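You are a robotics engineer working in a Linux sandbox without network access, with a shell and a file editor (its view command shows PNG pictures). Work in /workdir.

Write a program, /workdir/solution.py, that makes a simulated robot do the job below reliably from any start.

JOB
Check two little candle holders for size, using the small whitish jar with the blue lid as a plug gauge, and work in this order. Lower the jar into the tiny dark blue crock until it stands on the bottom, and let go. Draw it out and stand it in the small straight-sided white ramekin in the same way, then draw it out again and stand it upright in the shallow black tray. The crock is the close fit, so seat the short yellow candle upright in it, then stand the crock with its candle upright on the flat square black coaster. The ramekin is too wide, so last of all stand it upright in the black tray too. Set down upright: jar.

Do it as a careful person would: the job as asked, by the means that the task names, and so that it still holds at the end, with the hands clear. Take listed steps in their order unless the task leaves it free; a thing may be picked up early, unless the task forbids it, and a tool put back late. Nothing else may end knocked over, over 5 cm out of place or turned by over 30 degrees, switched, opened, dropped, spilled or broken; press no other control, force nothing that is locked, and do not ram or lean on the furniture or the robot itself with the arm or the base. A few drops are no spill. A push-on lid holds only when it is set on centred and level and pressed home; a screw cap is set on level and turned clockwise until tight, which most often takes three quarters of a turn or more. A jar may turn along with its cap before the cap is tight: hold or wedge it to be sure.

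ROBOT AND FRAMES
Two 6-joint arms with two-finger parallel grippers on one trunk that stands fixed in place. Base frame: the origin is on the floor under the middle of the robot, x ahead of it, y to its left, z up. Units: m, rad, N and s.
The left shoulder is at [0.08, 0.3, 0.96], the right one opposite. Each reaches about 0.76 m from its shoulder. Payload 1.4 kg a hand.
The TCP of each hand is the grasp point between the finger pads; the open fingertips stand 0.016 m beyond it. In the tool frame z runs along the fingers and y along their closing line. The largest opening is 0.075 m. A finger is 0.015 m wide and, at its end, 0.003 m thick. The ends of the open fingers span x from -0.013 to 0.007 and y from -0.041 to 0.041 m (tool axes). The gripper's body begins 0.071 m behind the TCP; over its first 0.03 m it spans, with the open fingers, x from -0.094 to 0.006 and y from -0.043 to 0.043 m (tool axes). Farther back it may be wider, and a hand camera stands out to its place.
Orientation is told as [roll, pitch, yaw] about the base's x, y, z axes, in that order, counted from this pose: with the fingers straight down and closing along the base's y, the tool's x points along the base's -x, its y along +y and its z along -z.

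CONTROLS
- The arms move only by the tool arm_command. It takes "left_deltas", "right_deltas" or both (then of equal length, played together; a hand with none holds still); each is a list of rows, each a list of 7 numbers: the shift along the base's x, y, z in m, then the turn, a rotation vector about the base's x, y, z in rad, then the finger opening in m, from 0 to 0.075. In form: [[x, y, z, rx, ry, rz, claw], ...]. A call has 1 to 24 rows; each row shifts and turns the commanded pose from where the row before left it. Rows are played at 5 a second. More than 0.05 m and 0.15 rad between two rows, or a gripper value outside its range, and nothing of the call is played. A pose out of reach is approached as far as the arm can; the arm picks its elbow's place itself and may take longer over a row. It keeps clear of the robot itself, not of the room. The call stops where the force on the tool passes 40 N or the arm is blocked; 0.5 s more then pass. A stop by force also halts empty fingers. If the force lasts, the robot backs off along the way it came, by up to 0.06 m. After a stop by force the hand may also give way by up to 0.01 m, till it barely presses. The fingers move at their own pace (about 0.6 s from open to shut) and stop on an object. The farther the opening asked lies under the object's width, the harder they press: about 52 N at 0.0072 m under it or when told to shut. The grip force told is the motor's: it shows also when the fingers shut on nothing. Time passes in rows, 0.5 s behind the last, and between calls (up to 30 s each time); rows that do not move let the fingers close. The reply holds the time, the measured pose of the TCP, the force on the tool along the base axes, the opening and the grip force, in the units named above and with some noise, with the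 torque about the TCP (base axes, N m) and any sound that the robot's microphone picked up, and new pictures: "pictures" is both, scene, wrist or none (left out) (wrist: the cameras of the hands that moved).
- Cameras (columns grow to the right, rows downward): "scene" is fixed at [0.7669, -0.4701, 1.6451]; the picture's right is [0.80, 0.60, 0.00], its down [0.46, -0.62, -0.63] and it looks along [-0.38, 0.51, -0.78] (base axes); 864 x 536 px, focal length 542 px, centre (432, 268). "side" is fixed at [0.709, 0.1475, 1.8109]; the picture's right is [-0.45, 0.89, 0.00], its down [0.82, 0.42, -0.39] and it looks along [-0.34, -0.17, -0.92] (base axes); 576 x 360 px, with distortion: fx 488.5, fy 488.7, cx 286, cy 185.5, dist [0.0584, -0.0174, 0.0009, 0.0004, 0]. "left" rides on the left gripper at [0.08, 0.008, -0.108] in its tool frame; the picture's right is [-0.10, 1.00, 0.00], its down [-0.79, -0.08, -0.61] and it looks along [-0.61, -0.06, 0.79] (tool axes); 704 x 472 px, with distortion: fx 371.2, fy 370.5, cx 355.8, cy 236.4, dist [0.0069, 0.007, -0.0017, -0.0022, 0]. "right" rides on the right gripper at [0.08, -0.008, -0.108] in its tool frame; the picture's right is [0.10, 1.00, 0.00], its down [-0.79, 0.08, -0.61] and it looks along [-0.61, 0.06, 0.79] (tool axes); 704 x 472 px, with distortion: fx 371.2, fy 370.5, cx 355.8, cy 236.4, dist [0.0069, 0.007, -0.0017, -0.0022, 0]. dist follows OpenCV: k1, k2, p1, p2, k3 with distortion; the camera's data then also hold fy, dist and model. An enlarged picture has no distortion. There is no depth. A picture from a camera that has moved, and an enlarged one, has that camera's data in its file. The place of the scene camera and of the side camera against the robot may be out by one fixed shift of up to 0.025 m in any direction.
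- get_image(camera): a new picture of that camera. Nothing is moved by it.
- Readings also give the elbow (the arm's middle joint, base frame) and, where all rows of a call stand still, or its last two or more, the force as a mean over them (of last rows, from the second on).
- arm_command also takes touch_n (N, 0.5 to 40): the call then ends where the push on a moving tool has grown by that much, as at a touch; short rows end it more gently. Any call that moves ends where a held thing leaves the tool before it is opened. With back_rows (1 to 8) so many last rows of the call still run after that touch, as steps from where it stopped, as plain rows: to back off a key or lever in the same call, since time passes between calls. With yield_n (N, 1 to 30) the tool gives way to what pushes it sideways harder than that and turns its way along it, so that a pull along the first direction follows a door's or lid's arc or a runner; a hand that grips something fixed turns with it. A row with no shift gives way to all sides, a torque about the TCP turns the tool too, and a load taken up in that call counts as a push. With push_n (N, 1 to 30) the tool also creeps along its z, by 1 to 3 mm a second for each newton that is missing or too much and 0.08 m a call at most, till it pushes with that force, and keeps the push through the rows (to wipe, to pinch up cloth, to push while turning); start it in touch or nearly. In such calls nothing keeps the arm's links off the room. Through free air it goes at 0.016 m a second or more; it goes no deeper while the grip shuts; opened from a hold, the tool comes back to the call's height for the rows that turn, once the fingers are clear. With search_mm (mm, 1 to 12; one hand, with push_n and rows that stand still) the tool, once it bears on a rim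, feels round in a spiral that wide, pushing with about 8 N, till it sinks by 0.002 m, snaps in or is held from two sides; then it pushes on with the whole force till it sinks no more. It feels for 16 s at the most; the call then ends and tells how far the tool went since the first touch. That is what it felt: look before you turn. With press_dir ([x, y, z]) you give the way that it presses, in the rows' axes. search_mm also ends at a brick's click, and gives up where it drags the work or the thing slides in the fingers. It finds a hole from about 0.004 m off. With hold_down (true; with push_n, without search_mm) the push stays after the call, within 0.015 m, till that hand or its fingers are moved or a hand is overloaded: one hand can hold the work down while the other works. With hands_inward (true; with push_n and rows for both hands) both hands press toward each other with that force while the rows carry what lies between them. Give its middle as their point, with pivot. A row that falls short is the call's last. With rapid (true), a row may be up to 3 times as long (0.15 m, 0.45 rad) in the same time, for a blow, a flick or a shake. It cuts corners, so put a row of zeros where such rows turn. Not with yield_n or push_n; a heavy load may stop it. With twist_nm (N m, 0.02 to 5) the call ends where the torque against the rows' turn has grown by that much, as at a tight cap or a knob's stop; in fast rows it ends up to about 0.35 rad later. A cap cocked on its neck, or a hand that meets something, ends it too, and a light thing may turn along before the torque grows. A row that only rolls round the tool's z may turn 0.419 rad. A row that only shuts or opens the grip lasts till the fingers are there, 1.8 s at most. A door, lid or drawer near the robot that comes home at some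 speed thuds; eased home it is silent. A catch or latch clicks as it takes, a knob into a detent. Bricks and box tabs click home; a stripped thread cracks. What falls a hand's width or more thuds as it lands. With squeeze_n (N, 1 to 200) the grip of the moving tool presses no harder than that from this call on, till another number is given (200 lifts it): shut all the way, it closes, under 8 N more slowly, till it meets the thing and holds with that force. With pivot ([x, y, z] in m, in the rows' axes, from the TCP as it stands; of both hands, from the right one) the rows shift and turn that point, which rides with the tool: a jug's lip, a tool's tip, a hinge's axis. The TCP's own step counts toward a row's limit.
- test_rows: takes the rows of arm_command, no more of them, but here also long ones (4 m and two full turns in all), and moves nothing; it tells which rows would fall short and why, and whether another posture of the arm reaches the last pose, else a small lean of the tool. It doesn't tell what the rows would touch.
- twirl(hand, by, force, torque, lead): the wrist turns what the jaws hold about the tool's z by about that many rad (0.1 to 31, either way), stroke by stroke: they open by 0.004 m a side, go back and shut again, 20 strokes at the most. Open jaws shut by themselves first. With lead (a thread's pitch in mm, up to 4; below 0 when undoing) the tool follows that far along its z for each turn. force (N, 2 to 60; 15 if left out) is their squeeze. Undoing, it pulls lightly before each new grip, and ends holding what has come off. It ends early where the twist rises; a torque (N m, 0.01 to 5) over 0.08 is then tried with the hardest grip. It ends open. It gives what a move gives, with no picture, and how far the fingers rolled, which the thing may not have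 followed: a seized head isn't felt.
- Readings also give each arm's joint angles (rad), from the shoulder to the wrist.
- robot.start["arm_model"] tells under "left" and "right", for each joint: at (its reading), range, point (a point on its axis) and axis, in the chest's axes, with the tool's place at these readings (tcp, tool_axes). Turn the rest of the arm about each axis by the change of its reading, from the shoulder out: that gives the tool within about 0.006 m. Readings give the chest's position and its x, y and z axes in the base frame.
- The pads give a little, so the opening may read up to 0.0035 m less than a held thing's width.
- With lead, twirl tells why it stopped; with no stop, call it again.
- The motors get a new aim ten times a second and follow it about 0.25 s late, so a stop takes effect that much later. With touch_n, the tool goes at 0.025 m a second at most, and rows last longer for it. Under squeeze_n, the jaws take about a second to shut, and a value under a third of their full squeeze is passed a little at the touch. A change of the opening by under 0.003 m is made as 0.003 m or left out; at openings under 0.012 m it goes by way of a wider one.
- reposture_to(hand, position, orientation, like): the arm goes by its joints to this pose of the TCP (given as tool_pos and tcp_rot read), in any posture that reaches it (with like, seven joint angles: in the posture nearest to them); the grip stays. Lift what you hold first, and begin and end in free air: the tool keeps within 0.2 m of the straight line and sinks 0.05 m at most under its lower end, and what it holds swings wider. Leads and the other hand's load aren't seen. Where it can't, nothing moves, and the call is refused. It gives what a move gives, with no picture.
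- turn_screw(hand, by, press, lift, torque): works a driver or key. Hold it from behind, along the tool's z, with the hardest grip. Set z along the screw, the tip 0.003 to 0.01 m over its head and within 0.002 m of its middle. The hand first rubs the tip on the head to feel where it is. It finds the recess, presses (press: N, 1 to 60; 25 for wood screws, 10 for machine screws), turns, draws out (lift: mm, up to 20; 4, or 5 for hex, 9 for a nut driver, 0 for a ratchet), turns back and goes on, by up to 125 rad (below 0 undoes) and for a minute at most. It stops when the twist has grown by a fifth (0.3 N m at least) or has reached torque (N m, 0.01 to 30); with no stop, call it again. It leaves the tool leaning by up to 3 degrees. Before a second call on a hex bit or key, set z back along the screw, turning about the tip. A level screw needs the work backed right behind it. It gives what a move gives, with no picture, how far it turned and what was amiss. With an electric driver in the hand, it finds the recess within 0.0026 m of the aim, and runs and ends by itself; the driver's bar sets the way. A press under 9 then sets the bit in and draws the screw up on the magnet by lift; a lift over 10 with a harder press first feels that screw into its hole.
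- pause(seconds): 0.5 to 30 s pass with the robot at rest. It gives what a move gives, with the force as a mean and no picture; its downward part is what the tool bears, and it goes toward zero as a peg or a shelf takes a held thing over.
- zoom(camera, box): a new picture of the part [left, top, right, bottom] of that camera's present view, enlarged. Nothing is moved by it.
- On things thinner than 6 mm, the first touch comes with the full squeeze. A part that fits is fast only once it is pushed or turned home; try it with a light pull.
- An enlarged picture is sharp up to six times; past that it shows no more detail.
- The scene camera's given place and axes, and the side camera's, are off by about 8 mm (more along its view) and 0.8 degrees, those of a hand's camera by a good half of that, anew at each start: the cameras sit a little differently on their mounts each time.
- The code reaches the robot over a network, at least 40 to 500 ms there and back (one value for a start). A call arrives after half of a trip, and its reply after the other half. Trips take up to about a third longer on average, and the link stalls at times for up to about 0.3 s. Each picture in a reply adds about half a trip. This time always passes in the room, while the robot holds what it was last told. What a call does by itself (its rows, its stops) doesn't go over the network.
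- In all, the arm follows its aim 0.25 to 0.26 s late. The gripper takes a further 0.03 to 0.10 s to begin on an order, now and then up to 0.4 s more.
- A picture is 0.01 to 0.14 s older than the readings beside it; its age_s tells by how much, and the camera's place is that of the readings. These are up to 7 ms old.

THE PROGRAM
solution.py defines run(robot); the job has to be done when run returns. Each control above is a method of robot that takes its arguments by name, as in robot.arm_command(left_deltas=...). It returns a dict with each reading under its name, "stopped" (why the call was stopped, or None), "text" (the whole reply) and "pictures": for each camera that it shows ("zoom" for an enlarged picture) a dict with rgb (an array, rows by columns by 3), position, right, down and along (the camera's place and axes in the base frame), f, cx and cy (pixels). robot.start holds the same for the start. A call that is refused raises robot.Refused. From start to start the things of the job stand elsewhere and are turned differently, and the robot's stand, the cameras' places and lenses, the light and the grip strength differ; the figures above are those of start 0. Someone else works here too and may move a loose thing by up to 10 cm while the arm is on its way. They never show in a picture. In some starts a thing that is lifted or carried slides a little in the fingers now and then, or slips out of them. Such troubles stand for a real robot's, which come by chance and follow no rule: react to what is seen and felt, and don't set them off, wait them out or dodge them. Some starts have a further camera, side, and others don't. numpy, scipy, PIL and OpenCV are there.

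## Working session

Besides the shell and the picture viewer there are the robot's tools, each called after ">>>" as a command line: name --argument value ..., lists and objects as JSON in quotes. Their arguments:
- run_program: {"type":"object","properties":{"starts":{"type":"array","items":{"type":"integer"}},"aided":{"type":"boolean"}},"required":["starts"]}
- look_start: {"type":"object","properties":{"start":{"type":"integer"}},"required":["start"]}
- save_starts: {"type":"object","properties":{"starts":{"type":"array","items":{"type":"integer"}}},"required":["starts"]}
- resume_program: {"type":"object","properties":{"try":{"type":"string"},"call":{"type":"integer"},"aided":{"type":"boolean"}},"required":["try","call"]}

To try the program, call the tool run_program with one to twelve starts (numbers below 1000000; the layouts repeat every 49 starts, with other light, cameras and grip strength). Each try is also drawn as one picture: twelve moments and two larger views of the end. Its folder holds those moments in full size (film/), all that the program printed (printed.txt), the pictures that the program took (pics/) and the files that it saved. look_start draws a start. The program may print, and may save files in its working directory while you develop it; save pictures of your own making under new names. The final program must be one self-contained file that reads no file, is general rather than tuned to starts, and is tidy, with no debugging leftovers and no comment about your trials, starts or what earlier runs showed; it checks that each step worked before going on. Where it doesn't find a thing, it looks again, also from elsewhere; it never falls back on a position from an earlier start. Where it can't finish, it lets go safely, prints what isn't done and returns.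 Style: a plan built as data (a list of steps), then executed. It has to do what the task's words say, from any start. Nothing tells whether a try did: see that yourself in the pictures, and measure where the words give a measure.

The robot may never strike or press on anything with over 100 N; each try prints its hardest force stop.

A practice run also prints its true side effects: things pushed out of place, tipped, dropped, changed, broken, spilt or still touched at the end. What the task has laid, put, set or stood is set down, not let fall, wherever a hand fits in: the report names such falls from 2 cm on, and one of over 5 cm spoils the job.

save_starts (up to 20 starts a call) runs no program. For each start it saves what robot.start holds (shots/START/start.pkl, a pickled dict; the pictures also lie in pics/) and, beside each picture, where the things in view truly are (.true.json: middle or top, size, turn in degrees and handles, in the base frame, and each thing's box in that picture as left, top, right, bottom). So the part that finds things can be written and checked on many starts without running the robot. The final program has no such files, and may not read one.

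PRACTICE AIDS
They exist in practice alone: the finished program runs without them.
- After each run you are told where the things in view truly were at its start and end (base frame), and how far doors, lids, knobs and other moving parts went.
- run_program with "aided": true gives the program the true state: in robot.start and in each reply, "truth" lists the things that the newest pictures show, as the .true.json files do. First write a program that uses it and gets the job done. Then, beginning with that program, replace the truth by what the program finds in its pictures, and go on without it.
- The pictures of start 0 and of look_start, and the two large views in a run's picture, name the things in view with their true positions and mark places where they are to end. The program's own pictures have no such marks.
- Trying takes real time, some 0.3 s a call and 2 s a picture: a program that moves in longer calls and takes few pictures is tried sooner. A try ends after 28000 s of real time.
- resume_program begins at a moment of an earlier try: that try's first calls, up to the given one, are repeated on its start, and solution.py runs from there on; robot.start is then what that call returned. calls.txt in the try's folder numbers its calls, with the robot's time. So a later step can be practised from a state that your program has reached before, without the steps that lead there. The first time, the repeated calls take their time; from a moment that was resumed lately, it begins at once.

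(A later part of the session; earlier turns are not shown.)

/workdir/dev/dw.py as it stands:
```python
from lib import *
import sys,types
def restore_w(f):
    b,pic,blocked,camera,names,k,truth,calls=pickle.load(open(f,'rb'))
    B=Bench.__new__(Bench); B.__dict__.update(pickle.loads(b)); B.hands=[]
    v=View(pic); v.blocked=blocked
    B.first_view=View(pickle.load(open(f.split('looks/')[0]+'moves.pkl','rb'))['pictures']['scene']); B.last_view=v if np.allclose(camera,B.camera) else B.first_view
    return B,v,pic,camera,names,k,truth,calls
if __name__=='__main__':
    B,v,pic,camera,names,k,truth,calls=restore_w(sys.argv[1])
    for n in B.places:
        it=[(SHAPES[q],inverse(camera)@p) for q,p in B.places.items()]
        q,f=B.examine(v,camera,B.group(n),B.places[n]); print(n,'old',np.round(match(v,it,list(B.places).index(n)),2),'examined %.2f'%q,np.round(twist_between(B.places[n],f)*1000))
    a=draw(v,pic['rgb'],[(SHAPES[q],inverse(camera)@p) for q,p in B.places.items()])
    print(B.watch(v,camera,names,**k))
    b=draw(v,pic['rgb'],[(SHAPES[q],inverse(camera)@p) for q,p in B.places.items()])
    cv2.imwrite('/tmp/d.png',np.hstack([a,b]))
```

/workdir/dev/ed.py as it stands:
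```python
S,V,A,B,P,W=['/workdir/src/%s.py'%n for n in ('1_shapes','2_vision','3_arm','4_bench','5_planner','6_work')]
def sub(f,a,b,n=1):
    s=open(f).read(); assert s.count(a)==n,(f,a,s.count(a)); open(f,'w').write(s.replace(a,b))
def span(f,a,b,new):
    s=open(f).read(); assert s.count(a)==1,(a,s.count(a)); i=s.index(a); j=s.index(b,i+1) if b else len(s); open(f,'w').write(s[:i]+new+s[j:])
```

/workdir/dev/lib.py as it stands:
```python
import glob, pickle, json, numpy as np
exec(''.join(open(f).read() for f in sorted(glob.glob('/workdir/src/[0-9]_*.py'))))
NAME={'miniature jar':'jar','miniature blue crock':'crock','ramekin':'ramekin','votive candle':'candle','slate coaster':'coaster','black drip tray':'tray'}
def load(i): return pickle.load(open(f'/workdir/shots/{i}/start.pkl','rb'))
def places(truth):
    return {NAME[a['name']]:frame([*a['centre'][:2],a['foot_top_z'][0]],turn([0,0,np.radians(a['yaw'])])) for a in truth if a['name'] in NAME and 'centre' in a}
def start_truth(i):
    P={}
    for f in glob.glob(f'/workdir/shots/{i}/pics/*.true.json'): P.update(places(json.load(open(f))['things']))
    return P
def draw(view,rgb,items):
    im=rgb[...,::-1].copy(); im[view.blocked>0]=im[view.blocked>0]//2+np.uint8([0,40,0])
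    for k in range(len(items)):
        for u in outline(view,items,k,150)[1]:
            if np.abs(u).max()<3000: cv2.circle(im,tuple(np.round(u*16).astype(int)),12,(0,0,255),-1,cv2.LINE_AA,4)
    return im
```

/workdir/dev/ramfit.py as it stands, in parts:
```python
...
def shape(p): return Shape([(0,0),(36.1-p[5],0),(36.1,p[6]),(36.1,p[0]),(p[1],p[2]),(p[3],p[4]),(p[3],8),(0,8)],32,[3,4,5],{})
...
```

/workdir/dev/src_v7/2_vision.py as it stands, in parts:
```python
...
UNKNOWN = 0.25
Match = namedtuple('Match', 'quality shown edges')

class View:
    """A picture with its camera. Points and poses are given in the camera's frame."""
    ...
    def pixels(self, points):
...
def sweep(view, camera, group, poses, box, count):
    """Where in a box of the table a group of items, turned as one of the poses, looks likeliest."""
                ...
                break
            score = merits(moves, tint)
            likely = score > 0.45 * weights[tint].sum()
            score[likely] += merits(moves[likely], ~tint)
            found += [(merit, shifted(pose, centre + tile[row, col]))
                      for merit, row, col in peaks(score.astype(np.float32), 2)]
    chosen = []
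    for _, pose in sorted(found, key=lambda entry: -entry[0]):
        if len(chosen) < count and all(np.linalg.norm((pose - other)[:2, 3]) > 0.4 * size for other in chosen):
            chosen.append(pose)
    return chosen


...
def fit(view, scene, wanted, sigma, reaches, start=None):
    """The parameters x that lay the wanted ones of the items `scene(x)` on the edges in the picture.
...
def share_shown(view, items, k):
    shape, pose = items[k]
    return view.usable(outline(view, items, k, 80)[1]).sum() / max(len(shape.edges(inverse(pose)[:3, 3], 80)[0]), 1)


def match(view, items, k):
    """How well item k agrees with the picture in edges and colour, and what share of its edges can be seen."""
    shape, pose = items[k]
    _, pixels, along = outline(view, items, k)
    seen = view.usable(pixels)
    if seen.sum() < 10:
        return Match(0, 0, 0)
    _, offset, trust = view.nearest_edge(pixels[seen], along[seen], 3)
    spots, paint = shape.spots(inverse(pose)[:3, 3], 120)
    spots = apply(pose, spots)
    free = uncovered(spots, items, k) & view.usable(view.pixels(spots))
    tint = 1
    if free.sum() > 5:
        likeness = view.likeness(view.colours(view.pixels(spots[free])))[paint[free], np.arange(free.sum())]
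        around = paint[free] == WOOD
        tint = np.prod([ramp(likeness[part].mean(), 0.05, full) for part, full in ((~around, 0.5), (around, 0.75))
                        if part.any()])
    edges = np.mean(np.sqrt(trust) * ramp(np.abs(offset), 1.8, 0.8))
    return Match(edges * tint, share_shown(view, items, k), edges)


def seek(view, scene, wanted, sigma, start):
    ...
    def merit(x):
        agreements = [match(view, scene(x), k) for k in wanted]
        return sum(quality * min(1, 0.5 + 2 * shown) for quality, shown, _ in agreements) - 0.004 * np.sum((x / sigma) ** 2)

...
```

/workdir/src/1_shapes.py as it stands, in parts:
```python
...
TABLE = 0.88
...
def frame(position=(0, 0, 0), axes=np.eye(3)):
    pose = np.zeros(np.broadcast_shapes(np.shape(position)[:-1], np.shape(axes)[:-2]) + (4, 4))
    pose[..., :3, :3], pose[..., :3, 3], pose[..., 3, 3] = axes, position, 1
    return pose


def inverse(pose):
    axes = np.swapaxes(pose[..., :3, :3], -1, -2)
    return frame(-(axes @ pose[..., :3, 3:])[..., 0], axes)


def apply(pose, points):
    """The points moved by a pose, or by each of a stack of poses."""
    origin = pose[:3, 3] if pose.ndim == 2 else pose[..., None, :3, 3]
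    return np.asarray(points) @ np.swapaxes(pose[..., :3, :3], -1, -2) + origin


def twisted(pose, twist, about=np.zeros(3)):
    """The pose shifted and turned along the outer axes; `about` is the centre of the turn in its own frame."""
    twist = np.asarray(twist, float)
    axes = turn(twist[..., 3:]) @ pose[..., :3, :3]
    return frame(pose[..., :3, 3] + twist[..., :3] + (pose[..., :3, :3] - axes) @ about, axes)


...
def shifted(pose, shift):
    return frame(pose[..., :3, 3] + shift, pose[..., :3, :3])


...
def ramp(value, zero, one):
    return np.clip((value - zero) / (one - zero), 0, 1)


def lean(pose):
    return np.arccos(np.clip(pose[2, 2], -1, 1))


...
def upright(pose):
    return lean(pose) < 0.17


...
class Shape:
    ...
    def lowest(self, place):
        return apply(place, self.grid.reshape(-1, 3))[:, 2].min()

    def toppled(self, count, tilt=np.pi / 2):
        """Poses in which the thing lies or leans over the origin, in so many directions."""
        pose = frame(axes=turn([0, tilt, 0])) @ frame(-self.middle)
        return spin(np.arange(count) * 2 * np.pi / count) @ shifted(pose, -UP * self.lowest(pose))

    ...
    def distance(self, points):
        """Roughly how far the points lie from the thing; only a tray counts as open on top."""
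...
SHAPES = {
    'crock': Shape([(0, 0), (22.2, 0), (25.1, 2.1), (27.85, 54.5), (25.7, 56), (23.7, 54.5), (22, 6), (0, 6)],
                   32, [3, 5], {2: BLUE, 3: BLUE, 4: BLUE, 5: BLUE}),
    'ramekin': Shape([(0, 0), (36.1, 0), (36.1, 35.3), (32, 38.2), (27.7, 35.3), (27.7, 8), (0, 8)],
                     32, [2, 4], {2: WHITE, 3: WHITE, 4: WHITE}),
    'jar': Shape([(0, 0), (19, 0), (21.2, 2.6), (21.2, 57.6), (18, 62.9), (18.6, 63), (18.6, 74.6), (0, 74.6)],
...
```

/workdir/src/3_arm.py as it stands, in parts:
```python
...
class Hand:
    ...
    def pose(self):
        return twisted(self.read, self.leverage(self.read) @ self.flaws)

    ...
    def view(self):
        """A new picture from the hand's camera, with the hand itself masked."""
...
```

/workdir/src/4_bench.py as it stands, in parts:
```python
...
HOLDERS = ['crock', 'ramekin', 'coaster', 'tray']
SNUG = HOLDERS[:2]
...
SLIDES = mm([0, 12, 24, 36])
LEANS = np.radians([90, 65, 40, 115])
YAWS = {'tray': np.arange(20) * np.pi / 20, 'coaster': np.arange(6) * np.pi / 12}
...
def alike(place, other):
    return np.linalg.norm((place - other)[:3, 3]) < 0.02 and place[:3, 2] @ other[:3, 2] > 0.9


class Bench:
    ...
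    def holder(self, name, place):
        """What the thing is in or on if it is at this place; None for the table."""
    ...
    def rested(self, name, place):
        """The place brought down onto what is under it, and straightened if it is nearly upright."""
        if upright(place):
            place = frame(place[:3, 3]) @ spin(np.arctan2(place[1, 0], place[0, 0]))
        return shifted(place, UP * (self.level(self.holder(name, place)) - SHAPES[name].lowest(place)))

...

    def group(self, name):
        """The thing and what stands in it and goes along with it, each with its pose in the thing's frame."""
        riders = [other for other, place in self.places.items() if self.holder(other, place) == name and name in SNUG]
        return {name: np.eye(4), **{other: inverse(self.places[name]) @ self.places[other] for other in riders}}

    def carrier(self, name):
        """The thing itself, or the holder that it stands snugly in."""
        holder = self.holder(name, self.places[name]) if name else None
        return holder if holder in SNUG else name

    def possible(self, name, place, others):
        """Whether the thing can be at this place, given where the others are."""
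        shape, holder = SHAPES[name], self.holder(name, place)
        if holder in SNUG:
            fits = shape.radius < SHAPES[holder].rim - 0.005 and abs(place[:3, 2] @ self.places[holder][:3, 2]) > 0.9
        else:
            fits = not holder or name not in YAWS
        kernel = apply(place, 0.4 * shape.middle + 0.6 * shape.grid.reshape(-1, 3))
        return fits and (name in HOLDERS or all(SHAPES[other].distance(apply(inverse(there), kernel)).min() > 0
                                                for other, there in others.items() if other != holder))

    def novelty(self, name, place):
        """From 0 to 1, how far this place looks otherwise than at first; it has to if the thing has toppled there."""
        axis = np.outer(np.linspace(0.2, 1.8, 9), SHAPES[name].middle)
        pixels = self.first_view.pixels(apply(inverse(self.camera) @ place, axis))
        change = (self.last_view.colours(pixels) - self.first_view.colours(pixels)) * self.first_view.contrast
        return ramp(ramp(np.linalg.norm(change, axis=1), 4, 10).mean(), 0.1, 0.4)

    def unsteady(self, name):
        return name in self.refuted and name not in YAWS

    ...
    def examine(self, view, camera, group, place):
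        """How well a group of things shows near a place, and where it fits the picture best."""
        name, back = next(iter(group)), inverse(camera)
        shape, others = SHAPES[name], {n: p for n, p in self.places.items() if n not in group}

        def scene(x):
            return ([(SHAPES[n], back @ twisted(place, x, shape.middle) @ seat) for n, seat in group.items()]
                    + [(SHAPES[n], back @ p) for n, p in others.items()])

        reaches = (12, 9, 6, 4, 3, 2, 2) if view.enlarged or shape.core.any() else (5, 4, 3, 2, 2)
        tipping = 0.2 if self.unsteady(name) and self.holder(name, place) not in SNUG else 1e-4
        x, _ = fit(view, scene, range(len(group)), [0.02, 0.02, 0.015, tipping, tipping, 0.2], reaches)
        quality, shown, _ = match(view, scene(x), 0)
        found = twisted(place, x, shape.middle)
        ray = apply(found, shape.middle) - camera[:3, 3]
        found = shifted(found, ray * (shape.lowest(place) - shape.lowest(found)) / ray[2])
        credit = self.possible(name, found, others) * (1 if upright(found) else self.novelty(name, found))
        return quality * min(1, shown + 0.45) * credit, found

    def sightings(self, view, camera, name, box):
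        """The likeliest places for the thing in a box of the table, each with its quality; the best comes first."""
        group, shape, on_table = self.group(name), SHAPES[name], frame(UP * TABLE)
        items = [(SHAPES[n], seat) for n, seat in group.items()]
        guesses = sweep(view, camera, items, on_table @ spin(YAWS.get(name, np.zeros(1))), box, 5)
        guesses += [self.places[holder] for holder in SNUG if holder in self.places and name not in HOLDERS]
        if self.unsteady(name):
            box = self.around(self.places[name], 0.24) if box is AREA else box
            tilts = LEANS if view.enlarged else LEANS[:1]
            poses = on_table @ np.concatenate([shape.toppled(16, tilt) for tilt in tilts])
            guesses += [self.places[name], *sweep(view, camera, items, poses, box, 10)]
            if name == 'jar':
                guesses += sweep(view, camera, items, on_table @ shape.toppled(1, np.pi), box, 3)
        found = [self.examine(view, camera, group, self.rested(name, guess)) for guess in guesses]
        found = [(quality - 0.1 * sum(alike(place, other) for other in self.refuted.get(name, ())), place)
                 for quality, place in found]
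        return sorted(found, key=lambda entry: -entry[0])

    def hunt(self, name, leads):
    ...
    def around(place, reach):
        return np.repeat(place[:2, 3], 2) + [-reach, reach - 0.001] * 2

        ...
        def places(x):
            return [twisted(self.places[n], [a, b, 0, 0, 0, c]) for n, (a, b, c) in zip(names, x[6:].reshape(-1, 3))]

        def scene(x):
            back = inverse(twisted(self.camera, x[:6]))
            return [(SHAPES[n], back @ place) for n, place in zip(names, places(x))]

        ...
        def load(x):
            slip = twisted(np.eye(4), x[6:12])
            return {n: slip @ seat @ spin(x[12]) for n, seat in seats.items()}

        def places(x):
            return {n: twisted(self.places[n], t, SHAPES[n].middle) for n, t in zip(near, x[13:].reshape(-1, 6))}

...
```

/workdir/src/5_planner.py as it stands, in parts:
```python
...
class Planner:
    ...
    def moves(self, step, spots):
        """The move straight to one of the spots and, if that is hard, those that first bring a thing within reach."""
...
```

```bash
cd /workdir && export OMP_NUM_THREADS=1 && cp -r src dev/src_v8 && cat > dev/zc.py <<'E'
# collects zoom cases: (watch file, zoom file, name, present)
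from dw import *
import os,re
cases=[]; seen={}
for run in sorted(glob.glob('/workdir/runs/0[23]*/looks/')):
    if not os.path.exists(run+'../moves.pkl'): continue
    ws=sorted(glob.glob(run+'w*.pkl')); cs=[pickle.load(open(w,'rb'))[7] for w in ws]
    for w,calls in zip(ws,cs):
        c=calls+1
        if not os.path.exists(run+'z%03d.pkl'%c): continue
        try: B,v,pic,camera,names,k,truth,calls=restore_w(w)
        except Exception as e: print(w,e); continue
        if B.last_view is B.first_view: continue
        good=[q for q in B.places if q in truth and q not in B.refuted]
        ref=np.median([apply(B.places[q],SHAPES[q].middle)[:2]-truth[q]['centre'][:2] for q in good],0)
        while os.path.exists(run+'z%03d.pkl'%c):
            zv=View(pickle.load(open(run+'z%03d.pkl'%c,'rb')),enlarged=True)
            ray=B.camera[:3,:3]@np.r_[(zv.size/2-zv.centre)/zv.focal,1]; lead=B.camera[:3,3]+ray*(TABLE+0.025-B.camera[2,3])/ray[2]
            for n in [n for n in names if n in B.refuted and n in B.places and n not in YAWS and truth[n]['call']==calls]:
                if n=='candle' and B.carrier(n)!=n: continue
                tr=np.array(truth[n]['centre'][:2])+ref; present=np.abs(tr-lead[:2]).max()<0.09
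                if not present and np.abs(tr-lead[:2]).max()<0.18: continue
                key=(run,n,present,tuple(np.round((tr if present else lead[:2])*50)))
                seen[key]=seen.get(key,0)+1
                if seen[key]<=(2 if present else 1): cases.append((w,run+'z%03d.pkl'%c,n,present,tr,truth[n]['tilt'],lead))
            c+=1
pickle.dump(cases,open('/workdir/dev/zc.pkl','wb')); print(len(cases),sum(c[3] for c in cases))
for n in SHAPES: print(n,[c[5] for c in cases if c[2]==n and c[3]])
E
python dev/zc.py
cat > dev/tz.py <<'E'
from dw import *
import time
cases=pickle.load(open('/workdir/dev/zc.pkl','rb'))
for i,(w,zf,n,present,tr,tilt,lead) in list(enumerate(cases))[int(sys.argv[1])::2]:
    if len(sys.argv)>2 and n not in sys.argv[2]: continue
    B,v,pic,camera,names,k,truth,calls=restore_w(w); zv=View(pickle.load(open(zf,'rb')),enlarged=True)
    t=time.time(); B.refuted[n]=[]; s=B.sightings(zv,B.camera,n,B.around(frame(lead),0.12)); L=[]
    for q,p in s:
        if all(not alike(p,o) for _,o in L): L.append((q,p))
    err=lambda p:np.linalg.norm(apply(p,SHAPES[n].middle)[:2]-tr)*1000
    ok=present and err(L[0][1])<7 and abs(np.degrees(lean(L[0][1]))-tilt)<12
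    print('%03d'%i,zf[14:-4].replace('/looks',''),n,'OK ' if ok else 'BAD' if present else 'abs','true%d'%tilt,'%.0fs'%(time.time()-t),*['| %.2f t%.0f e%.0f'%(q,np.degrees(lean(p)),err(p)) for q,p in L[:2]],flush=True)
E
cat > dev/tz.sh <<'E'
#!/bin/bash
cd /workdir; export OMP_NUM_THREADS=1
python dev/tz.py 0 $2 > /tmp/z0.txt & python dev/tz.py 1 $2 > /tmp/z1.txt; wait; sort /tmp/z0.txt /tmp/z1.txt > /tmp/$1.txt
python - <<F
import re,numpy as np
R=[l.split() for l in open('/tmp/$1.txt')]
for n in 'jar candle crock ramekin'.split():
    for k in 'OK BAD abs'.split():
        q=sorted(float(r[7]) for r in R if r[2]==n and r[3]==k)
        if q: print(n,k,len(q),q[:8] if k=='OK' else q[::-1][:8])
print('time',np.mean([float(r[5][:-1]) for r in R]))
F
E
chmod +x dev/tz.sh; time dev/tz.sh base
```

```text
201 162
crock [88, 88, 0, 0, 0, 0, 0, 0, 0, 88, 88, 0, 0, 0, 0, 89, 89, 0, 0]
ramekin [0, 0]
jar [0, 0, 90, 90, 0, 59, 59, 90, 90, 0, 90, 90, 0, 0, 0, 0, 0, 0, 90, 90, 0, 0, 0, 0, 90, 0, 0, 0, 0, 90, 90, 0, 0, 0, 0, 0, 0, 0, 0, 90, 0, 0, 0, 90, 90, 0, 0, 0, 0, 37, 90, 90, 0, 0, 0, 0, 90, 0, 90, 90, 0, 0, 90, 90, 0, 90, 90, 0, 180, 90, 0, 90, 0, 0, 0, 0, 0, 0, 90, 90, 90, 0, 90, 0, 0, 0, 0, 0, 0, 90, 0, 90, 90, 0]
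candle [90, 0, 0, 0, 0, 0, 0, 0, 90, 90, 0, 0, 0, 0, 0, 0, 0, 0, 0, 0, 0, 91, 91, 0, 0, 0, 0, 0, 0, 0, 0, 0, 0, 0, 0, 0, 0, 0, 0, 0, 0, 0, 0, 0, 0, 0, 0]
tray []
coaster []
jar OK 83 [0.26, 0.51, 0.61, 0.62, 0.69, 0.73, 0.76, 0.8]
jar BAD 11 [0.52, 0.47, 0.46, 0.38, 0.37, 0.37, 0.35, 0.33]
jar abs 8 [0.89, 0.37, 0.34, 0.3, 0.29, 0.27, 0.21, 0.11]
candle OK 37 [0.72, 0.74, 0.78, 0.82, 0.86, 0.88, 0.89, 0.9]
candle BAD 10 [0.43, 0.42, 0.37, 0.37, 0.22, 0.2, 0.09, 0.06]
candle abs 10 [0.89, 0.31, 0.27, 0.26, 0.24, 0.06, 0.03, 0.02]
crock OK 13 [0.42, 0.45, 0.49, 0.51, 0.54, 0.61, 0.68, 0.72]
crock BAD 6 [0.63, 0.56, 0.48, 0.47, 0.44, 0.4]
crock abs 19 [0.43, 0.39, 0.29, 0.27, 0.27, 0.26, 0.24, 0.23]
ramekin OK 2 [0.99, 0.99]
ramekin abs 2 [0.73, 0.04]
time 1.9303482587064678
real	3m16.601s
user	6m21.568s
sys	0m0.625s
```

```bash
cd /workdir && grep -E 'BAD|abs true[0-9]+ [0-9]+s \| 0\.[5-9]|OK  true[0-9]+ [0-9]+s \| 0\.[0-6]' /tmp/base.txt
```

```text
004 024_start28/z232 crock BAD true88 2s | 0.40 t75 e2 | 0.37 t115 e2
006 024_start28/z324 crock OK  true0 2s | 0.61 t4 e2 | 0.43 t35 e10
011 025_start19/z266 crock OK  true0 2s | 0.54 t4 e3 | 0.32 t43 e3
012 025_start19/z295 candle BAD true0 2s | 0.09 t0 e152 | 0.08 t1 e53
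013 025_start19/z296 candle BAD true0 2s | 0.04 t2 e48 | 0.01 t40 e23
015 025_start19/z323 crock OK  true0 2s | 0.42 t5 e2 | 0.31 t41 e13
018 025_start26/z015 jar OK  true0 2s | 0.69 t1 e1 | 0.40 t35 e20
035 028_start30/z113 jar BAD true90 2s | 0.35 t174 e16 | 0.34 t90 e1
041 029_start50/z228 candle BAD true0 2s | 0.37 t40 e27 | 0.27 t120 e20
042 029_start50/z232 candle BAD true0 2s | 0.42 t44 e25 | 0.29 t121 e23
043 029_start50/z274 jar BAD true0 2s | 0.38 t118 e20 | 0.37 t64 e52
044 029_start50/z275 jar BAD true0 2s | 0.37 t64 e52 | 0.36 t120 e19
048 029_start51/z096 jar OK  true90 2s | 0.51 t91 e4 | 0.48 t61 e40
051 029_start52/z096 jar OK  true0 2s | 0.26 t3 e2 | 0.24 t4 e131
054 029_start52/z128 jar BAD true0 2s | 0.33 t46 e91 | 0.22 t4 e122
057 029_start52/z189 jar BAD true0 2s | 0.18 t90 e175 | 0.16 t90 e180
061 029_start54/z036 jar OK  true0 2s | 0.61 t1 e0 | 0.38 t174 e34
062 029_start54/z059 jar BAD true90 2s | 0.47 t40 e18 | 0.46 t176 e9
063 029_start54/z067 jar BAD true90 2s | 0.27 t0 e156 | 0.23 t0 e154
069 029_start55/z132 jar OK  true37 2s | 0.62 t35 e3 | 0.54 t35 e14
078 029_start56/z193 ramekin abs true0 1s | 0.73 t1 e2 | 0.46 t92 e192
089 029_start59/z137 candle BAD true0 2s | 0.43 t93 e21 | 0.42 t40 e26
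093 029_start60/z077 jar BAD true90 2s | 0.52 t122 e20 | 0.51 t90 e3
096 029_start61/z121 jar BAD true90 2s | 0.37 t180 e154 | 0.36 t0 e156
101 031_start62/z216 crock BAD true88 2s | 0.63 t111 e5 | 0.48 t97 e5
104 031_start62/z219 crock OK  true88 2s | 0.45 t90 e3 | 0.43 t70 e7
110 031_start62/z627 crock OK  true0 2s | 0.68 t1 e3 | 0.60 t37 e9
127 031_start66/z204 crock BAD true0 2s | 0.56 t36 e6 | 0.27 t40 e11
130 031_start66/z207 crock BAD true0 2s | 0.47 t33 e7 | 0.26 t40 e11
135 031_start66/z303 candle BAD true0 2s | 0.06 t4 e162 | 0.02 t3 e159
136 031_start66/z304 candle BAD true0 2s | 0.04 t9 e140 | 0.02 t8 e138
139 031_start66/z368 crock BAD true89 2s | 0.48 t113 e3 | 0.45 t42 e4
140 031_start66/z371 crock BAD true89 2s | 0.44 t67 e3 | 0.41 t97 e8
146 031_start66/z454 candle BAD true91 2s | 0.20 t120 e4 | 0.16 t116 e7
149 031_start66/z460 candle BAD true91 2s | 0.22 t119 e4 | 0.17 t117 e8
155 031_start66/z592 crock OK  true0 1s | 0.49 t1 e2 | 0.43 t35 e10
158 031_start66/z594 crock OK  true0 1s | 0.51 t1 e2 | 0.39 t36 e8
175 031_start68/z362 jar abs true0 2s | 0.89 t1 e3 | 0.13 t4 e325
176 031_start68/z363 candle abs true0 2s | 0.89 t1 e1 | 0.00 t1 e93
180 031_start69/z087 jar BAD true0 2s | 0.31 t120 e6 | 0.24 t9 e9
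185 031_start70/z205 jar BAD true90 2s | 0.46 t64 e13 | 0.43 t116 e12
191 031_start71/z268 candle BAD true0 2s | 0.37 t74 e9 | 0.34 t106 e9
```

```bash
cd /workdir && export OMP_NUM_THREADS=1 && cat > dev/vz.py <<'E'
from dw import *
cases=pickle.load(open('/workdir/dev/zc.pkl','rb')); ims=[]
for i in map(int,sys.argv[1:]):
    w,zf,n,present,tr,tilt,lead=cases[i]
    B,v,pic,camera,names,k,truth,calls=restore_w(w); z=pickle.load(open(zf,'rb')); zv=View(z,enlarged=True); B.refuted[n]=[]
    q,p=B.sightings(zv,B.camera,n,B.around(frame(lead),0.12))[0]
    it=[(SHAPES[m],inverse(B.camera)@p@seat) for m,seat in B.group(n).items()]
    im=draw(zv,z['rgb'],it); u=zv.pixels(apply(inverse(B.camera),[*tr,0.905])); im=cv2.getRectSubPix(im,(260,260),tuple(map(float,u)))
    m=match(zv,it,0); cv2.putText(im,'%d q%.2f m%.2f e%.2f'%(i,q,m.quality,m.edges),(3,15),0,.5,(0,0,255),1); ims.append(im)
while len(ims)%6: ims.append(0*ims[0])
cv2.imwrite('/tmp/a.jpg',np.vstack([np.hstack(ims[k:k+6]) for k in range(0,len(ims),6)]))
E
python dev/vz.py 4 6 11 15 101 104 110 127 139 140 155 158 35 41 43 48 51 62 89 93 96 180 185 191
```

```text
(no output)
```

View /tmp/a.jpg

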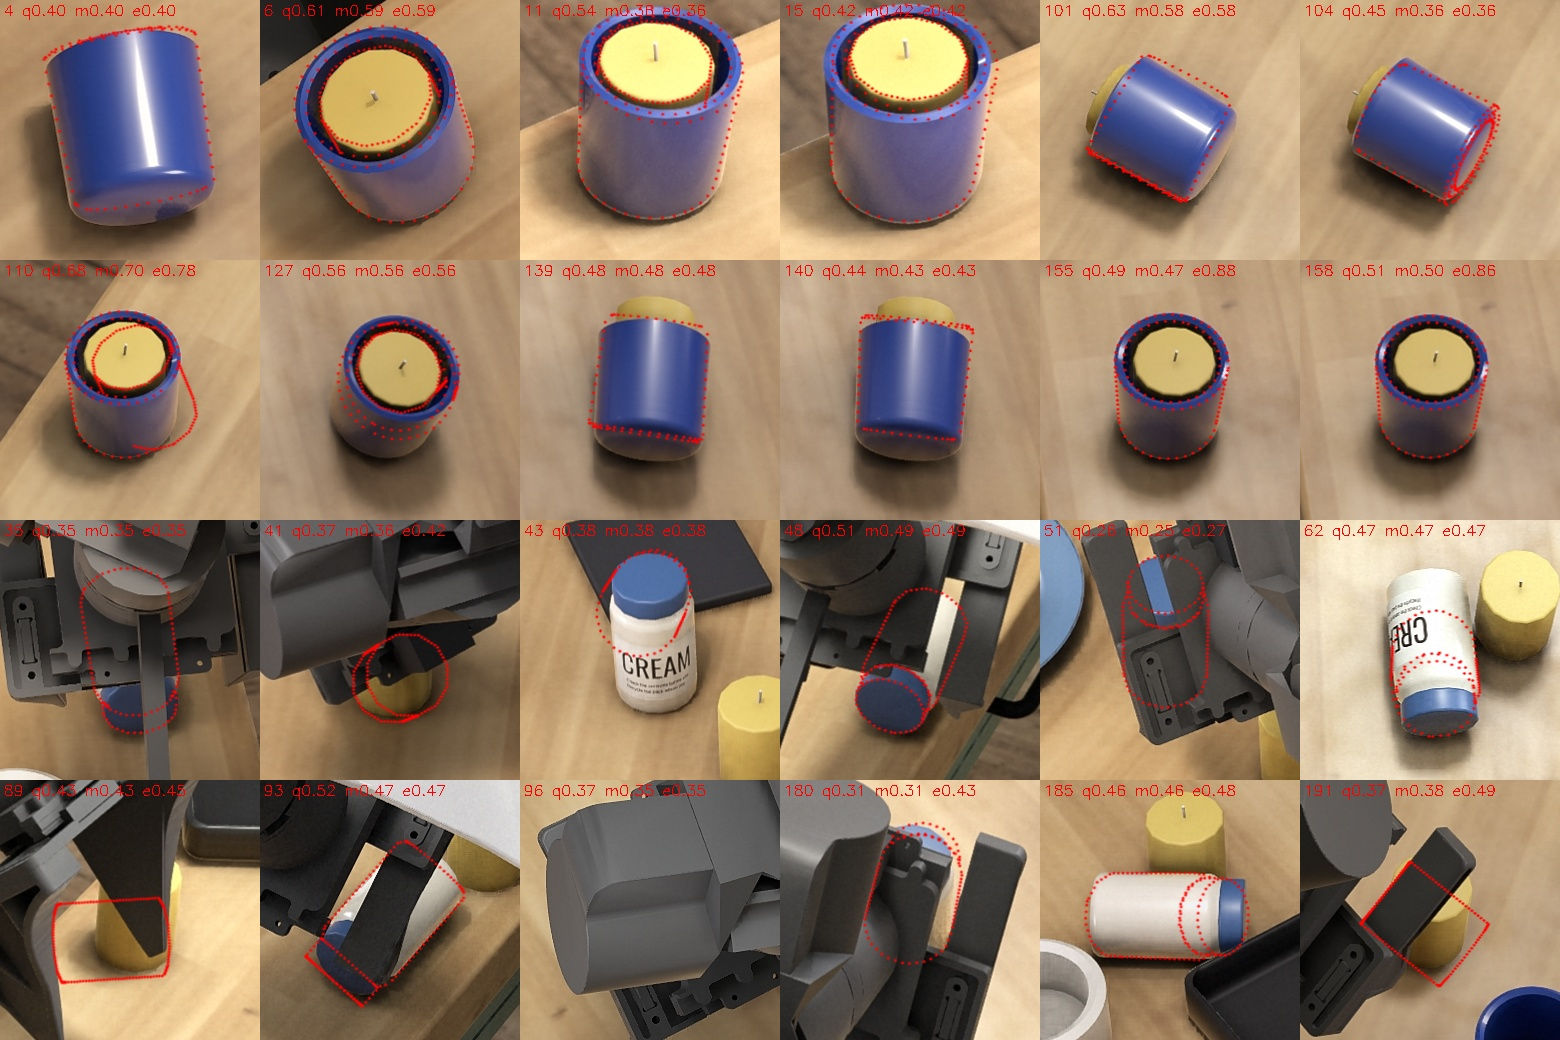

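```bash
cd /workdir && export OMP_NUM_THREADS=1 && cat > /tmp/p.py <<'E'
import sys; sys.path.insert(0,'/workdir/dev')
from ed import *
sub(V,"Match = namedtuple('Match', 'quality shown edges')","Match = namedtuple('Match', 'quality shown edges tint')")
sub(V,"return Match(0, 0, 0)","return Match(0, 0, 0, 0)")
sub(V,"return Match(edges * tint, share_shown(view, items, k), edges)","return Match(edges * tint, share_shown(view, items, k), edges, tint)")
sub(V,"""        return sum(quality * min(1, 0.5 + 2 * shown) for quality, shown, _ in agreements) - 0.004 * np.sum((x / sigma) ** 2)""",
"""        return sum(one.quality * min(1, 0.5 + 2 * one.shown) for one in agreements) - 0.004 * np.sum((x / sigma) ** 2)""")
span(B,"    def group(self, name):","    def carrier(","""    def group(self, name):
        \"\"\"The thing and what stands in its middle and goes along with it, each with its pose in the thing's frame.\"\"\"
        seats = {other: inverse(self.places[name]) @ place for other, place in self.places.items()
                 if name in SNUG and self.holder(other, place) == name}
        return {name: np.eye(4), **{other: shifted(seat, seat[:3, 3] * [-1, -1, 0]) for other, seat in seats.items()}}

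""")
span(B,"        reaches = (12, 9, 6, 4, 3, 2, 2) if view.enlarged","    def sightings(","""        def judge(tipping, reaches):
            x, _ = fit(view, scene, range(len(group)), [0.02, 0.02, 0.015, tipping, tipping, 0.2], reaches)
            agreements, found = [match(view, scene(x), k) for k in range(len(group))], twisted(place, x, shape.middle)
            quality = agreements[0].edges * max(one.tint for one in agreements) * min(1, agreements[0].shown + 0.45)
            ray = apply(found, shape.middle) - camera[:3, 3]
            found = shifted(found, ray * (shape.lowest(place) - shape.lowest(found)) / ray[2])
            return quality * self.possible(name, found, others) * (upright(found) or self.novelty(name, found)), found

        wide, narrow = (12, 9, 6, 4, 3, 2, 2), (5, 4, 3, 2, 2)
        ways = [(1e-4, wide if view.enlarged or shape.core.any() else narrow)] + [(1e-4, narrow)] * view.enlarged
        if self.unsteady(name) and self.holder(name, place) not in SNUG:
            ways.append((0.2, ways[0][1]))
        return max((judge(*way) for way in ways), key=lambda entry: entry[0])

""")
sub(B,"""            tilts = LEANS if view.enlarged else LEANS[:1]
            poses = on_table @ np.concatenate([shape.toppled(16, tilt) for tilt in tilts])
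            guesses += [self.places[name], *sweep(view, camera, items, poses, box, 10)]
""","""            guesses += [self.places[name], *sweep(view, camera, items, on_table @ shape.toppled(24), box, 10)]
            if view.enlarged:
                poses = on_table @ np.concatenate([shape.toppled(16, tilt) for tilt in LEANS])
                guesses += sweep(view, camera, items, poses, box, 6)
""")
sub(B,"LEANS = np.radians([90, 65, 40, 115])","LEANS = np.radians([65, 40, 115])")
E
python /tmp/p.py; grep -n "\[::2\]\|shown, _\|quality, shown" src/*.py dev/hook.py; time dev/tz.sh v1
```

```text
src/4_bench.py:264:            seats = load(max(tries, key=lambda x: sum(match(view, scene(x), 0)[::2])))
jar OK 84 [0.26, 0.52, 0.61, 0.62, 0.69, 0.74, 0.77, 0.8]
jar BAD 10 [0.52, 0.44, 0.38, 0.37, 0.37, 0.36, 0.36, 0.35]
jar abs 8 [0.89, 0.37, 0.34, 0.32, 0.3, 0.27, 0.22, 0.11]
candle OK 37 [0.72, 0.74, 0.82, 0.87, 0.88, 0.88, 0.89, 0.9]
candle BAD 10 [0.55, 0.43, 0.37, 0.37, 0.22, 0.2, 0.2, 0.09]
candle abs 10 [0.89, 0.31, 0.27, 0.26, 0.24, 0.06, 0.04, 0.02]
crock OK 17 [0.5, 0.51, 0.84, 0.85, 0.87, 0.87, 0.89, 0.91]
crock BAD 2 [0.5, 0.43]
crock abs 19 [0.43, 0.39, 0.32, 0.29, 0.28, 0.28, 0.28, 0.27]
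ramekin OK 2 [0.99, 0.99]
ramekin abs 2 [0.73, 0.04]
time 3.7611940298507465
real	6m22.937s
user	12m35.033s
sys	0m0.767s
```

```bash
cd /workdir && export OMP_NUM_THREADS=1 && grep -E 'BAD|OK  true[0-9]+ [0-9]+s \| 0\.[0-6]' /tmp/v1.txt | grep -E 'crock|z274|z059|z205|z077|0\.55'; grep crock /tmp/v1.txt | grep 'true8'
```

```text
004 024_start28/z232 crock BAD true88 5s | 0.43 t76 e1 | 0.41 t85 e19
042 029_start50/z232 candle BAD true0 3s | 0.55 t40 e27 | 0.35 t115 e30
043 029_start50/z274 jar BAD true0 4s | 0.38 t118 e20 | 0.37 t64 e52
093 029_start60/z077 jar BAD true90 4s | 0.52 t122 e20 | 0.51 t90 e3
109 031_start62/z626 crock BAD true0 5s | 0.50 t90 e5 | 0.47 t90 e13
155 031_start66/z592 crock OK  true0 3s | 0.50 t0 e2 | 0.47 t40 e8
158 031_start66/z594 crock OK  true0 3s | 0.51 t0 e2 | 0.40 t40 e8
185 031_start70/z205 jar BAD true90 4s | 0.44 t115 e12 | 0.31 t90 e6
004 024_start28/z232 crock BAD true88 5s | 0.43 t76 e1 | 0.41 t85 e19
005 024_start28/z257 crock OK  true88 5s | 0.92 t89 e2 | 0.36 t93 e7
101 031_start62/z216 crock OK  true88 4s | 0.84 t88 e2 | 0.61 t111 e5
102 031_start62/z217 crock abs true88 5s | 0.25 t4 e209 | 0.16 t5 e251
103 031_start62/z218 crock abs true88 5s | 0.25 t0 e869 | 0.23 t5 e859
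104 031_start62/z219 crock OK  true88 5s | 0.85 t88 e2 | 0.49 t90 e3
105 031_start62/z224 crock abs true88 5s | 0.26 t0 e252 | 0.25 t0 e212
106 031_start62/z275 crock abs true88 5s | 0.32 t5 e862 | 0.20 t0 e857
107 031_start62/z315 crock abs true88 5s | 0.25 t0 e869 | 0.25 t0 e866
108 031_start62/z503 crock abs true88 5s | 0.26 t3 e208 | 0.24 t7 e290
139 031_start66/z368 crock OK  true89 4s | 0.93 t90 e2 | 0.48 t114 e3
140 031_start66/z371 crock OK  true89 5s | 0.89 t90 e2 | 0.42 t90 e2
141 031_start66/z372 crock abs true89 4s | 0.22 t7 e904 | 0.14 t0 e942
142 031_start66/z452 crock abs true89 3s | 0.43 t123 e421 | 0.39 t109 e422
144 031_start66/z453 crock abs true89 3s | 0.39 t110 e422 | 0.13 t86 e425
147 031_start66/z458 crock abs true89 3s | 0.08 t116 e513 | 0.07 t86 e525
154 031_start66/z549 crock abs true89 3s | 0.12 t4 e311 | 0.00 t0 e406
```

```bash
cd /workdir && export OMP_NUM_THREADS=1 && cat > /tmp/e2.py <<'E'
import sys; sys.path.insert(0,'/workdir/dev')
from dw import *
cases=pickle.load(open('/workdir/dev/zc.pkl','rb')); ims=[]
for i in (43,185,4,109):
    w,zf,n,present,tr,tilt,lead=cases[i]
    B,v,pic,camera,names,k,truth,calls=restore_w(w); z=pickle.load(open(zf,'rb')); zv=View(z,enlarged=True); B.refuted[n]=[]
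    print(i,n,truth[n],{q:(np.round(apply(p,SHAPES[q].middle)[:2]*1000-np.array(truth[q]['centre'][:2])*1000),round(np.degrees(lean(p)))) for q,p in B.places.items()})
    G=B.group(n); poses=frame([*tr,TABLE])@(SHAPES[n].toppled(24) if tilt>45 else frame()[None]); R=[]
    for p in poses:
        p=B.rested(n,p); R.append(B.examine(zv,B.camera,G,p))
    q,p=max(R,key=lambda e:e[0]); others={a:b for a,b in B.places.items() if a not in G}
    it=[(SHAPES[m],inverse(B.camera)@p@seat) for m,seat in G.items()]+[(SHAPES[a],inverse(B.camera)@b) for a,b in others.items()]
    print(' q',q,match(zv,it,0),'possible',B.possible(n,p,others),'nov',B.novelty(n,p),B.holder(n,p))
    im=draw(zv,z['rgb'],it); u=zv.pixels(apply(inverse(B.camera),[*tr,0.905])); ims.append(cv2.getRectSubPix(im,(380,380),tuple(map(float,u))))
cv2.imwrite('/tmp/a.jpg',np.hstack(ims))
E
python /tmp/e2.py
```

```text
43 jar {'name': 'miniature jar', 'centre': [0.54, -0.168, 0.917], 'size': [0.042, 0.042, 0.075], 'yaw': -164.0, 'tilt': 0, 'foot_top_z': [0.88, 0.955], 'call': 273} {'ramekin': (array([ 4., -9.]), 0), 'crock': (array([ 2., -9.]), 0), 'candle': (array([ 65., -39.]), 90), 'tray': (array([ 4., -6.]), 0), 'coaster': (array([36., 62.]), 0), 'jar': (array([ 1., -8.]), 0)}
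 q 0.0 Match(quality=np.float64(0.7883936186014898), shown=np.float64(0.7945205479452054), edges=np.float64(0.7883936186014898), tint=np.float32(1.0)) possible False nov 1.0 None
185 jar {'name': 'miniature jar', 'centre': [0.491, 0.058, 0.901], 'size': [0.042, 0.042, 0.075], 'yaw': -125.0, 'tilt': 90, 'foot_top_z': [0.871, 0.931], 'call': 204} {'ramekin': (array([ -3., -25.]), 0), 'crock': (array([ -3., -30.]), 0), 'candle': (array([  4., -18.]), 0), 'tray': (array([ -0., -27.]), 0), 'coaster': (array([ -4., -37.]), 0), 'jar': (array([ 53., -35.]), 0)}
 q 0.28326419511818374 Match(quality=np.float64(0.2809384284851013), shown=np.float64(0.8), edges=np.float64(0.2809384284851013), tint=np.float32(1.0)) possible True nov 1.0 None
4 crock {'name': 'miniature blue crock', 'centre': [0.587, -0.022, 0.906], 'size': [0.056, 0.055, 0.055], 'yaw': 49.0, 'tilt': 88, 'foot_top_z': [0.873, 0.94], 'call': 231} {'ramekin': (array([18., -0.]), 0), 'tray': (array([22., -1.]), 0), 'coaster': (array([18., -3.]), 0), 'jar': (array([18.,  0.]), 0), 'crock': (array([-7.,  6.]), 0), 'candle': (array([-3.,  3.]), 1)}
 q 0.9184590883320197 Match(quality=np.float64(0.8248822754327728), shown=np.float64(1.0), edges=np.float64(0.8248822754327728), tint=np.float32(1.0)) possible True nov 1.0 None
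109 crock {'name': 'miniature blue crock', 'centre': [0.5, 0.113, 0.908], 'size': [0.056, 0.055, 0.055], 'yaw': -102.0, 'tilt': 0, 'foot_top_z': [0.88, 0.935], 'call': 625} {'ramekin': (array([-19., -13.]), 0), 'tray': (array([-22., -15.]), 0), 'coaster': (array([-18., -14.]), 0), 'jar': (array([-26., -12.]), 0), 'crock': (array([-19., -13.]), 0), 'candle': (array([-18., -27.]), 15)}
 q 0.8102174321078511 Match(quality=np.float64(0.7203141025291223), shown=np.float64(0.8032786885245902), edges=np.float64(0.8144604283386616), tint=np.float32(0.8844065)) possible True nov 1.0 None
```

View /tmp/a.jpg

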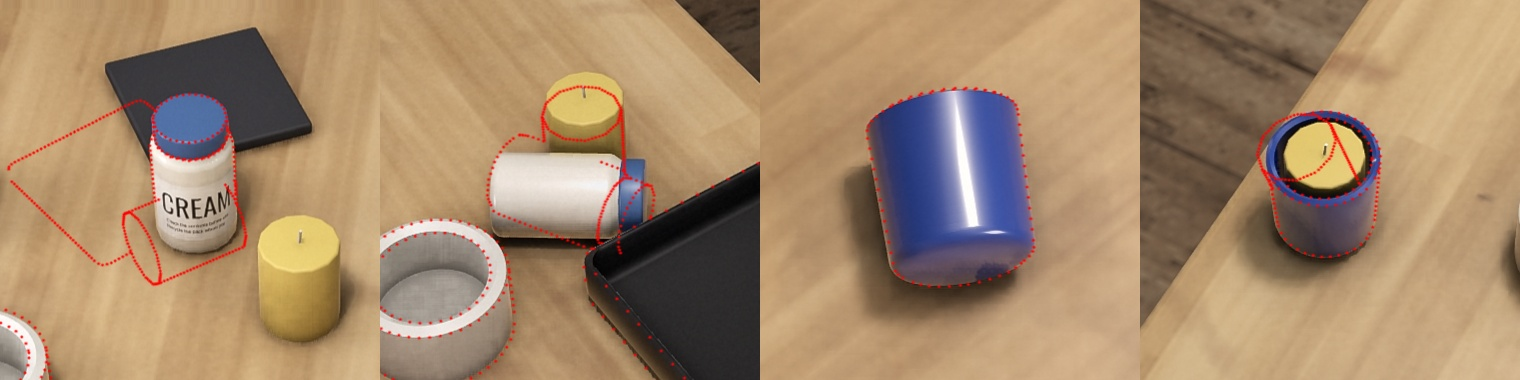

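```bash
cd /workdir && export OMP_NUM_THREADS=1 && cat > /tmp/p.py <<'E'
import sys; sys.path.insert(0,'/workdir/dev')
from ed import *
sub(V,"""        if len(chosen) < count and all(np.linalg.norm((pose - other)[:2, 3]) > 0.4 * size for other in chosen):
            chosen.append(pose)
""","""        rivals = [other for other in chosen if np.linalg.norm((pose - other)[:2, 3]) < 0.4 * size + 0.01 * lean(pose)]
        if len(chosen) < count and len(rivals) < 4 and all(pose[:3, 2] @ other[:3, 2] < 0.85 for other in rivals):
            chosen.append(pose)
""")
sub(B,"""        return fits and (name in HOLDERS or all(SHAPES[other].distance(apply(inverse(there), kernel)).min() > 0
                                                for other, there in others.items() if other != holder))
""","""        gaps = [SHAPES[other].distance(apply(inverse(there), kernel)).min()
                for other, there in others.items() if other != holder and other not in self.refuted]
        return fits and (name in HOLDERS or min(gaps, default=1) > 0)
""")
sub(B,"""        found = [(quality - 0.1 * sum(alike(place, other) for other in self.refuted.get(name, ())), place)
                 for quality, place in found]
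        return sorted(found, key=lambda entry: -entry[0])
""","""        return sorted([(quality - self.misgiving(name, place), place) for quality, place in found], key=lambda entry: -entry[0])
""")
sub(B,"""    def unsteady(self, name):""","""    def misgiving(self, name, place):
        \"\"\"What speaks against a sighting: the thing was sought there in vain, or was last known far from there.\"\"\"
        way = np.linalg.norm((place - self.places.get(name, place))[:2, 3])
        return 0.1 * sum(alike(place, other) for other in self.refuted.get(name, ())) + 0.15 * ramp(way, 0.2, 0.35)

    def unsteady(self, name):""")
E
python /tmp/p.py; time dev/tz.sh v2;  grep -E 'BAD|OK  true[0-9]+ [0-9]+s \| 0\.[0-6]' /tmp/v2.txt
```

```text
jar OK 86 [0.51, 0.52, 0.61, 0.62, 0.69, 0.74, 0.77, 0.8]
jar BAD 8 [0.44, 0.4, 0.37, 0.36, 0.35, 0.33, 0.33, 0.28]
jar abs 8 [0.89, 0.37, 0.34, 0.28, 0.27, 0.15, 0.07, 0.06]
candle OK 39 [0.34, 0.43, 0.61, 0.63, 0.82, 0.87, 0.88, 0.88]
candle BAD 8 [0.55, 0.49, 0.45, 0.31, 0.18, 0.18, 0.06, 0.05]
candle abs 10 [0.89, 0.16, 0.12, 0.11, 0.09, 0.06, 0.02, 0.0]
crock OK 18 [0.5, 0.51, 0.84, 0.85, 0.87, 0.87, 0.89, 0.91]
crock BAD 1 [0.5]
crock abs 19 [0.43, 0.38, 0.26, 0.25, 0.25, 0.24, 0.22, 0.21]
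ramekin OK 2 [0.99, 0.99]
ramekin abs 2 [0.73, 0.0]
time 3.383084577114428
012 025_start19/z295 candle BAD true0 3s | 0.49 t42 e26 | 0.40 t126 e28
013 025_start19/z296 candle BAD true0 3s | 0.45 t118 e24 | 0.39 t89 e32
018 025_start26/z015 jar OK  true0 4s | 0.69 t1 e1 | 0.47 t85 e15
035 028_start30/z113 jar BAD true90 3s | 0.35 t174 e16 | 0.34 t90 e1
041 029_start50/z228 candle BAD true0 3s | 0.31 t42 e33 | 0.29 t79 e28
042 029_start50/z232 candle BAD true0 3s | 0.55 t40 e27 | 0.30 t99 e20
048 029_start51/z096 jar OK  true90 4s | 0.52 t90 e4 | 0.48 t61 e40
051 029_start52/z096 jar BAD true0 4s | 0.40 t97 e56 | 0.26 t3 e2
054 029_start52/z128 jar BAD true0 4s | 0.33 t46 e91 | 0.28 t90 e94
057 029_start52/z189 jar BAD true0 3s | 0.36 t115 e153 | 0.19 t67 e180
061 029_start54/z036 jar OK  true0 4s | 0.61 t1 e0 | 0.38 t174 e34
063 029_start54/z067 jar BAD true90 4s | 0.28 t0 e156 | 0.23 t0 e154
069 029_start55/z132 jar OK  true37 3s | 0.62 t35 e3 | 0.43 t125 e4
089 029_start59/z137 candle OK  true0 3s | 0.43 t0 e4 | 0.43 t115 e30
093 029_start60/z077 jar OK  true90 4s | 0.51 t90 e3 | 0.46 t111 e55
096 029_start61/z121 jar BAD true90 3s | 0.37 t180 e154 | 0.36 t0 e156
109 031_start62/z626 crock BAD true0 5s | 0.50 t90 e5 | 0.47 t90 e13
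135 031_start66/z303 candle BAD true0 3s | 0.06 t0 e162 | 0.04 t0 e135
136 031_start66/z304 candle BAD true0 3s | 0.05 t0 e136 | 0.02 t8 e138
146 031_start66/z454 candle BAD true91 3s | 0.18 t115 e2 | 0.14 t90 e12
149 031_start66/z460 candle BAD true91 3s | 0.18 t115 e4 | 0.13 t90 e12
155 031_start66/z592 crock OK  true0 2s | 0.50 t0 e2 | 0.47 t40 e8
156 031_start66/z592 candle OK  true0 3s | 0.63 t0 e2 | 0.06 t90 e30
158 031_start66/z594 crock OK  true0 2s | 0.51 t0 e2 | 0.40 t40 e8
159 031_start66/z594 candle OK  true0 2s | 0.61 t0 e2 | 0.17 t90 e26
180 031_start69/z087 jar BAD true0 3s | 0.33 t94 e6 | 0.27 t90 e5
185 031_start70/z205 jar BAD true90 4s | 0.44 t115 e12 | 0.32 t75 e11
191 031_start71/z268 candle OK  true0 3s | 0.34 t0 e1 | 0.34 t106 e9
real	5m52.633s
user	11m32.079s
sys	0m0.686s
```

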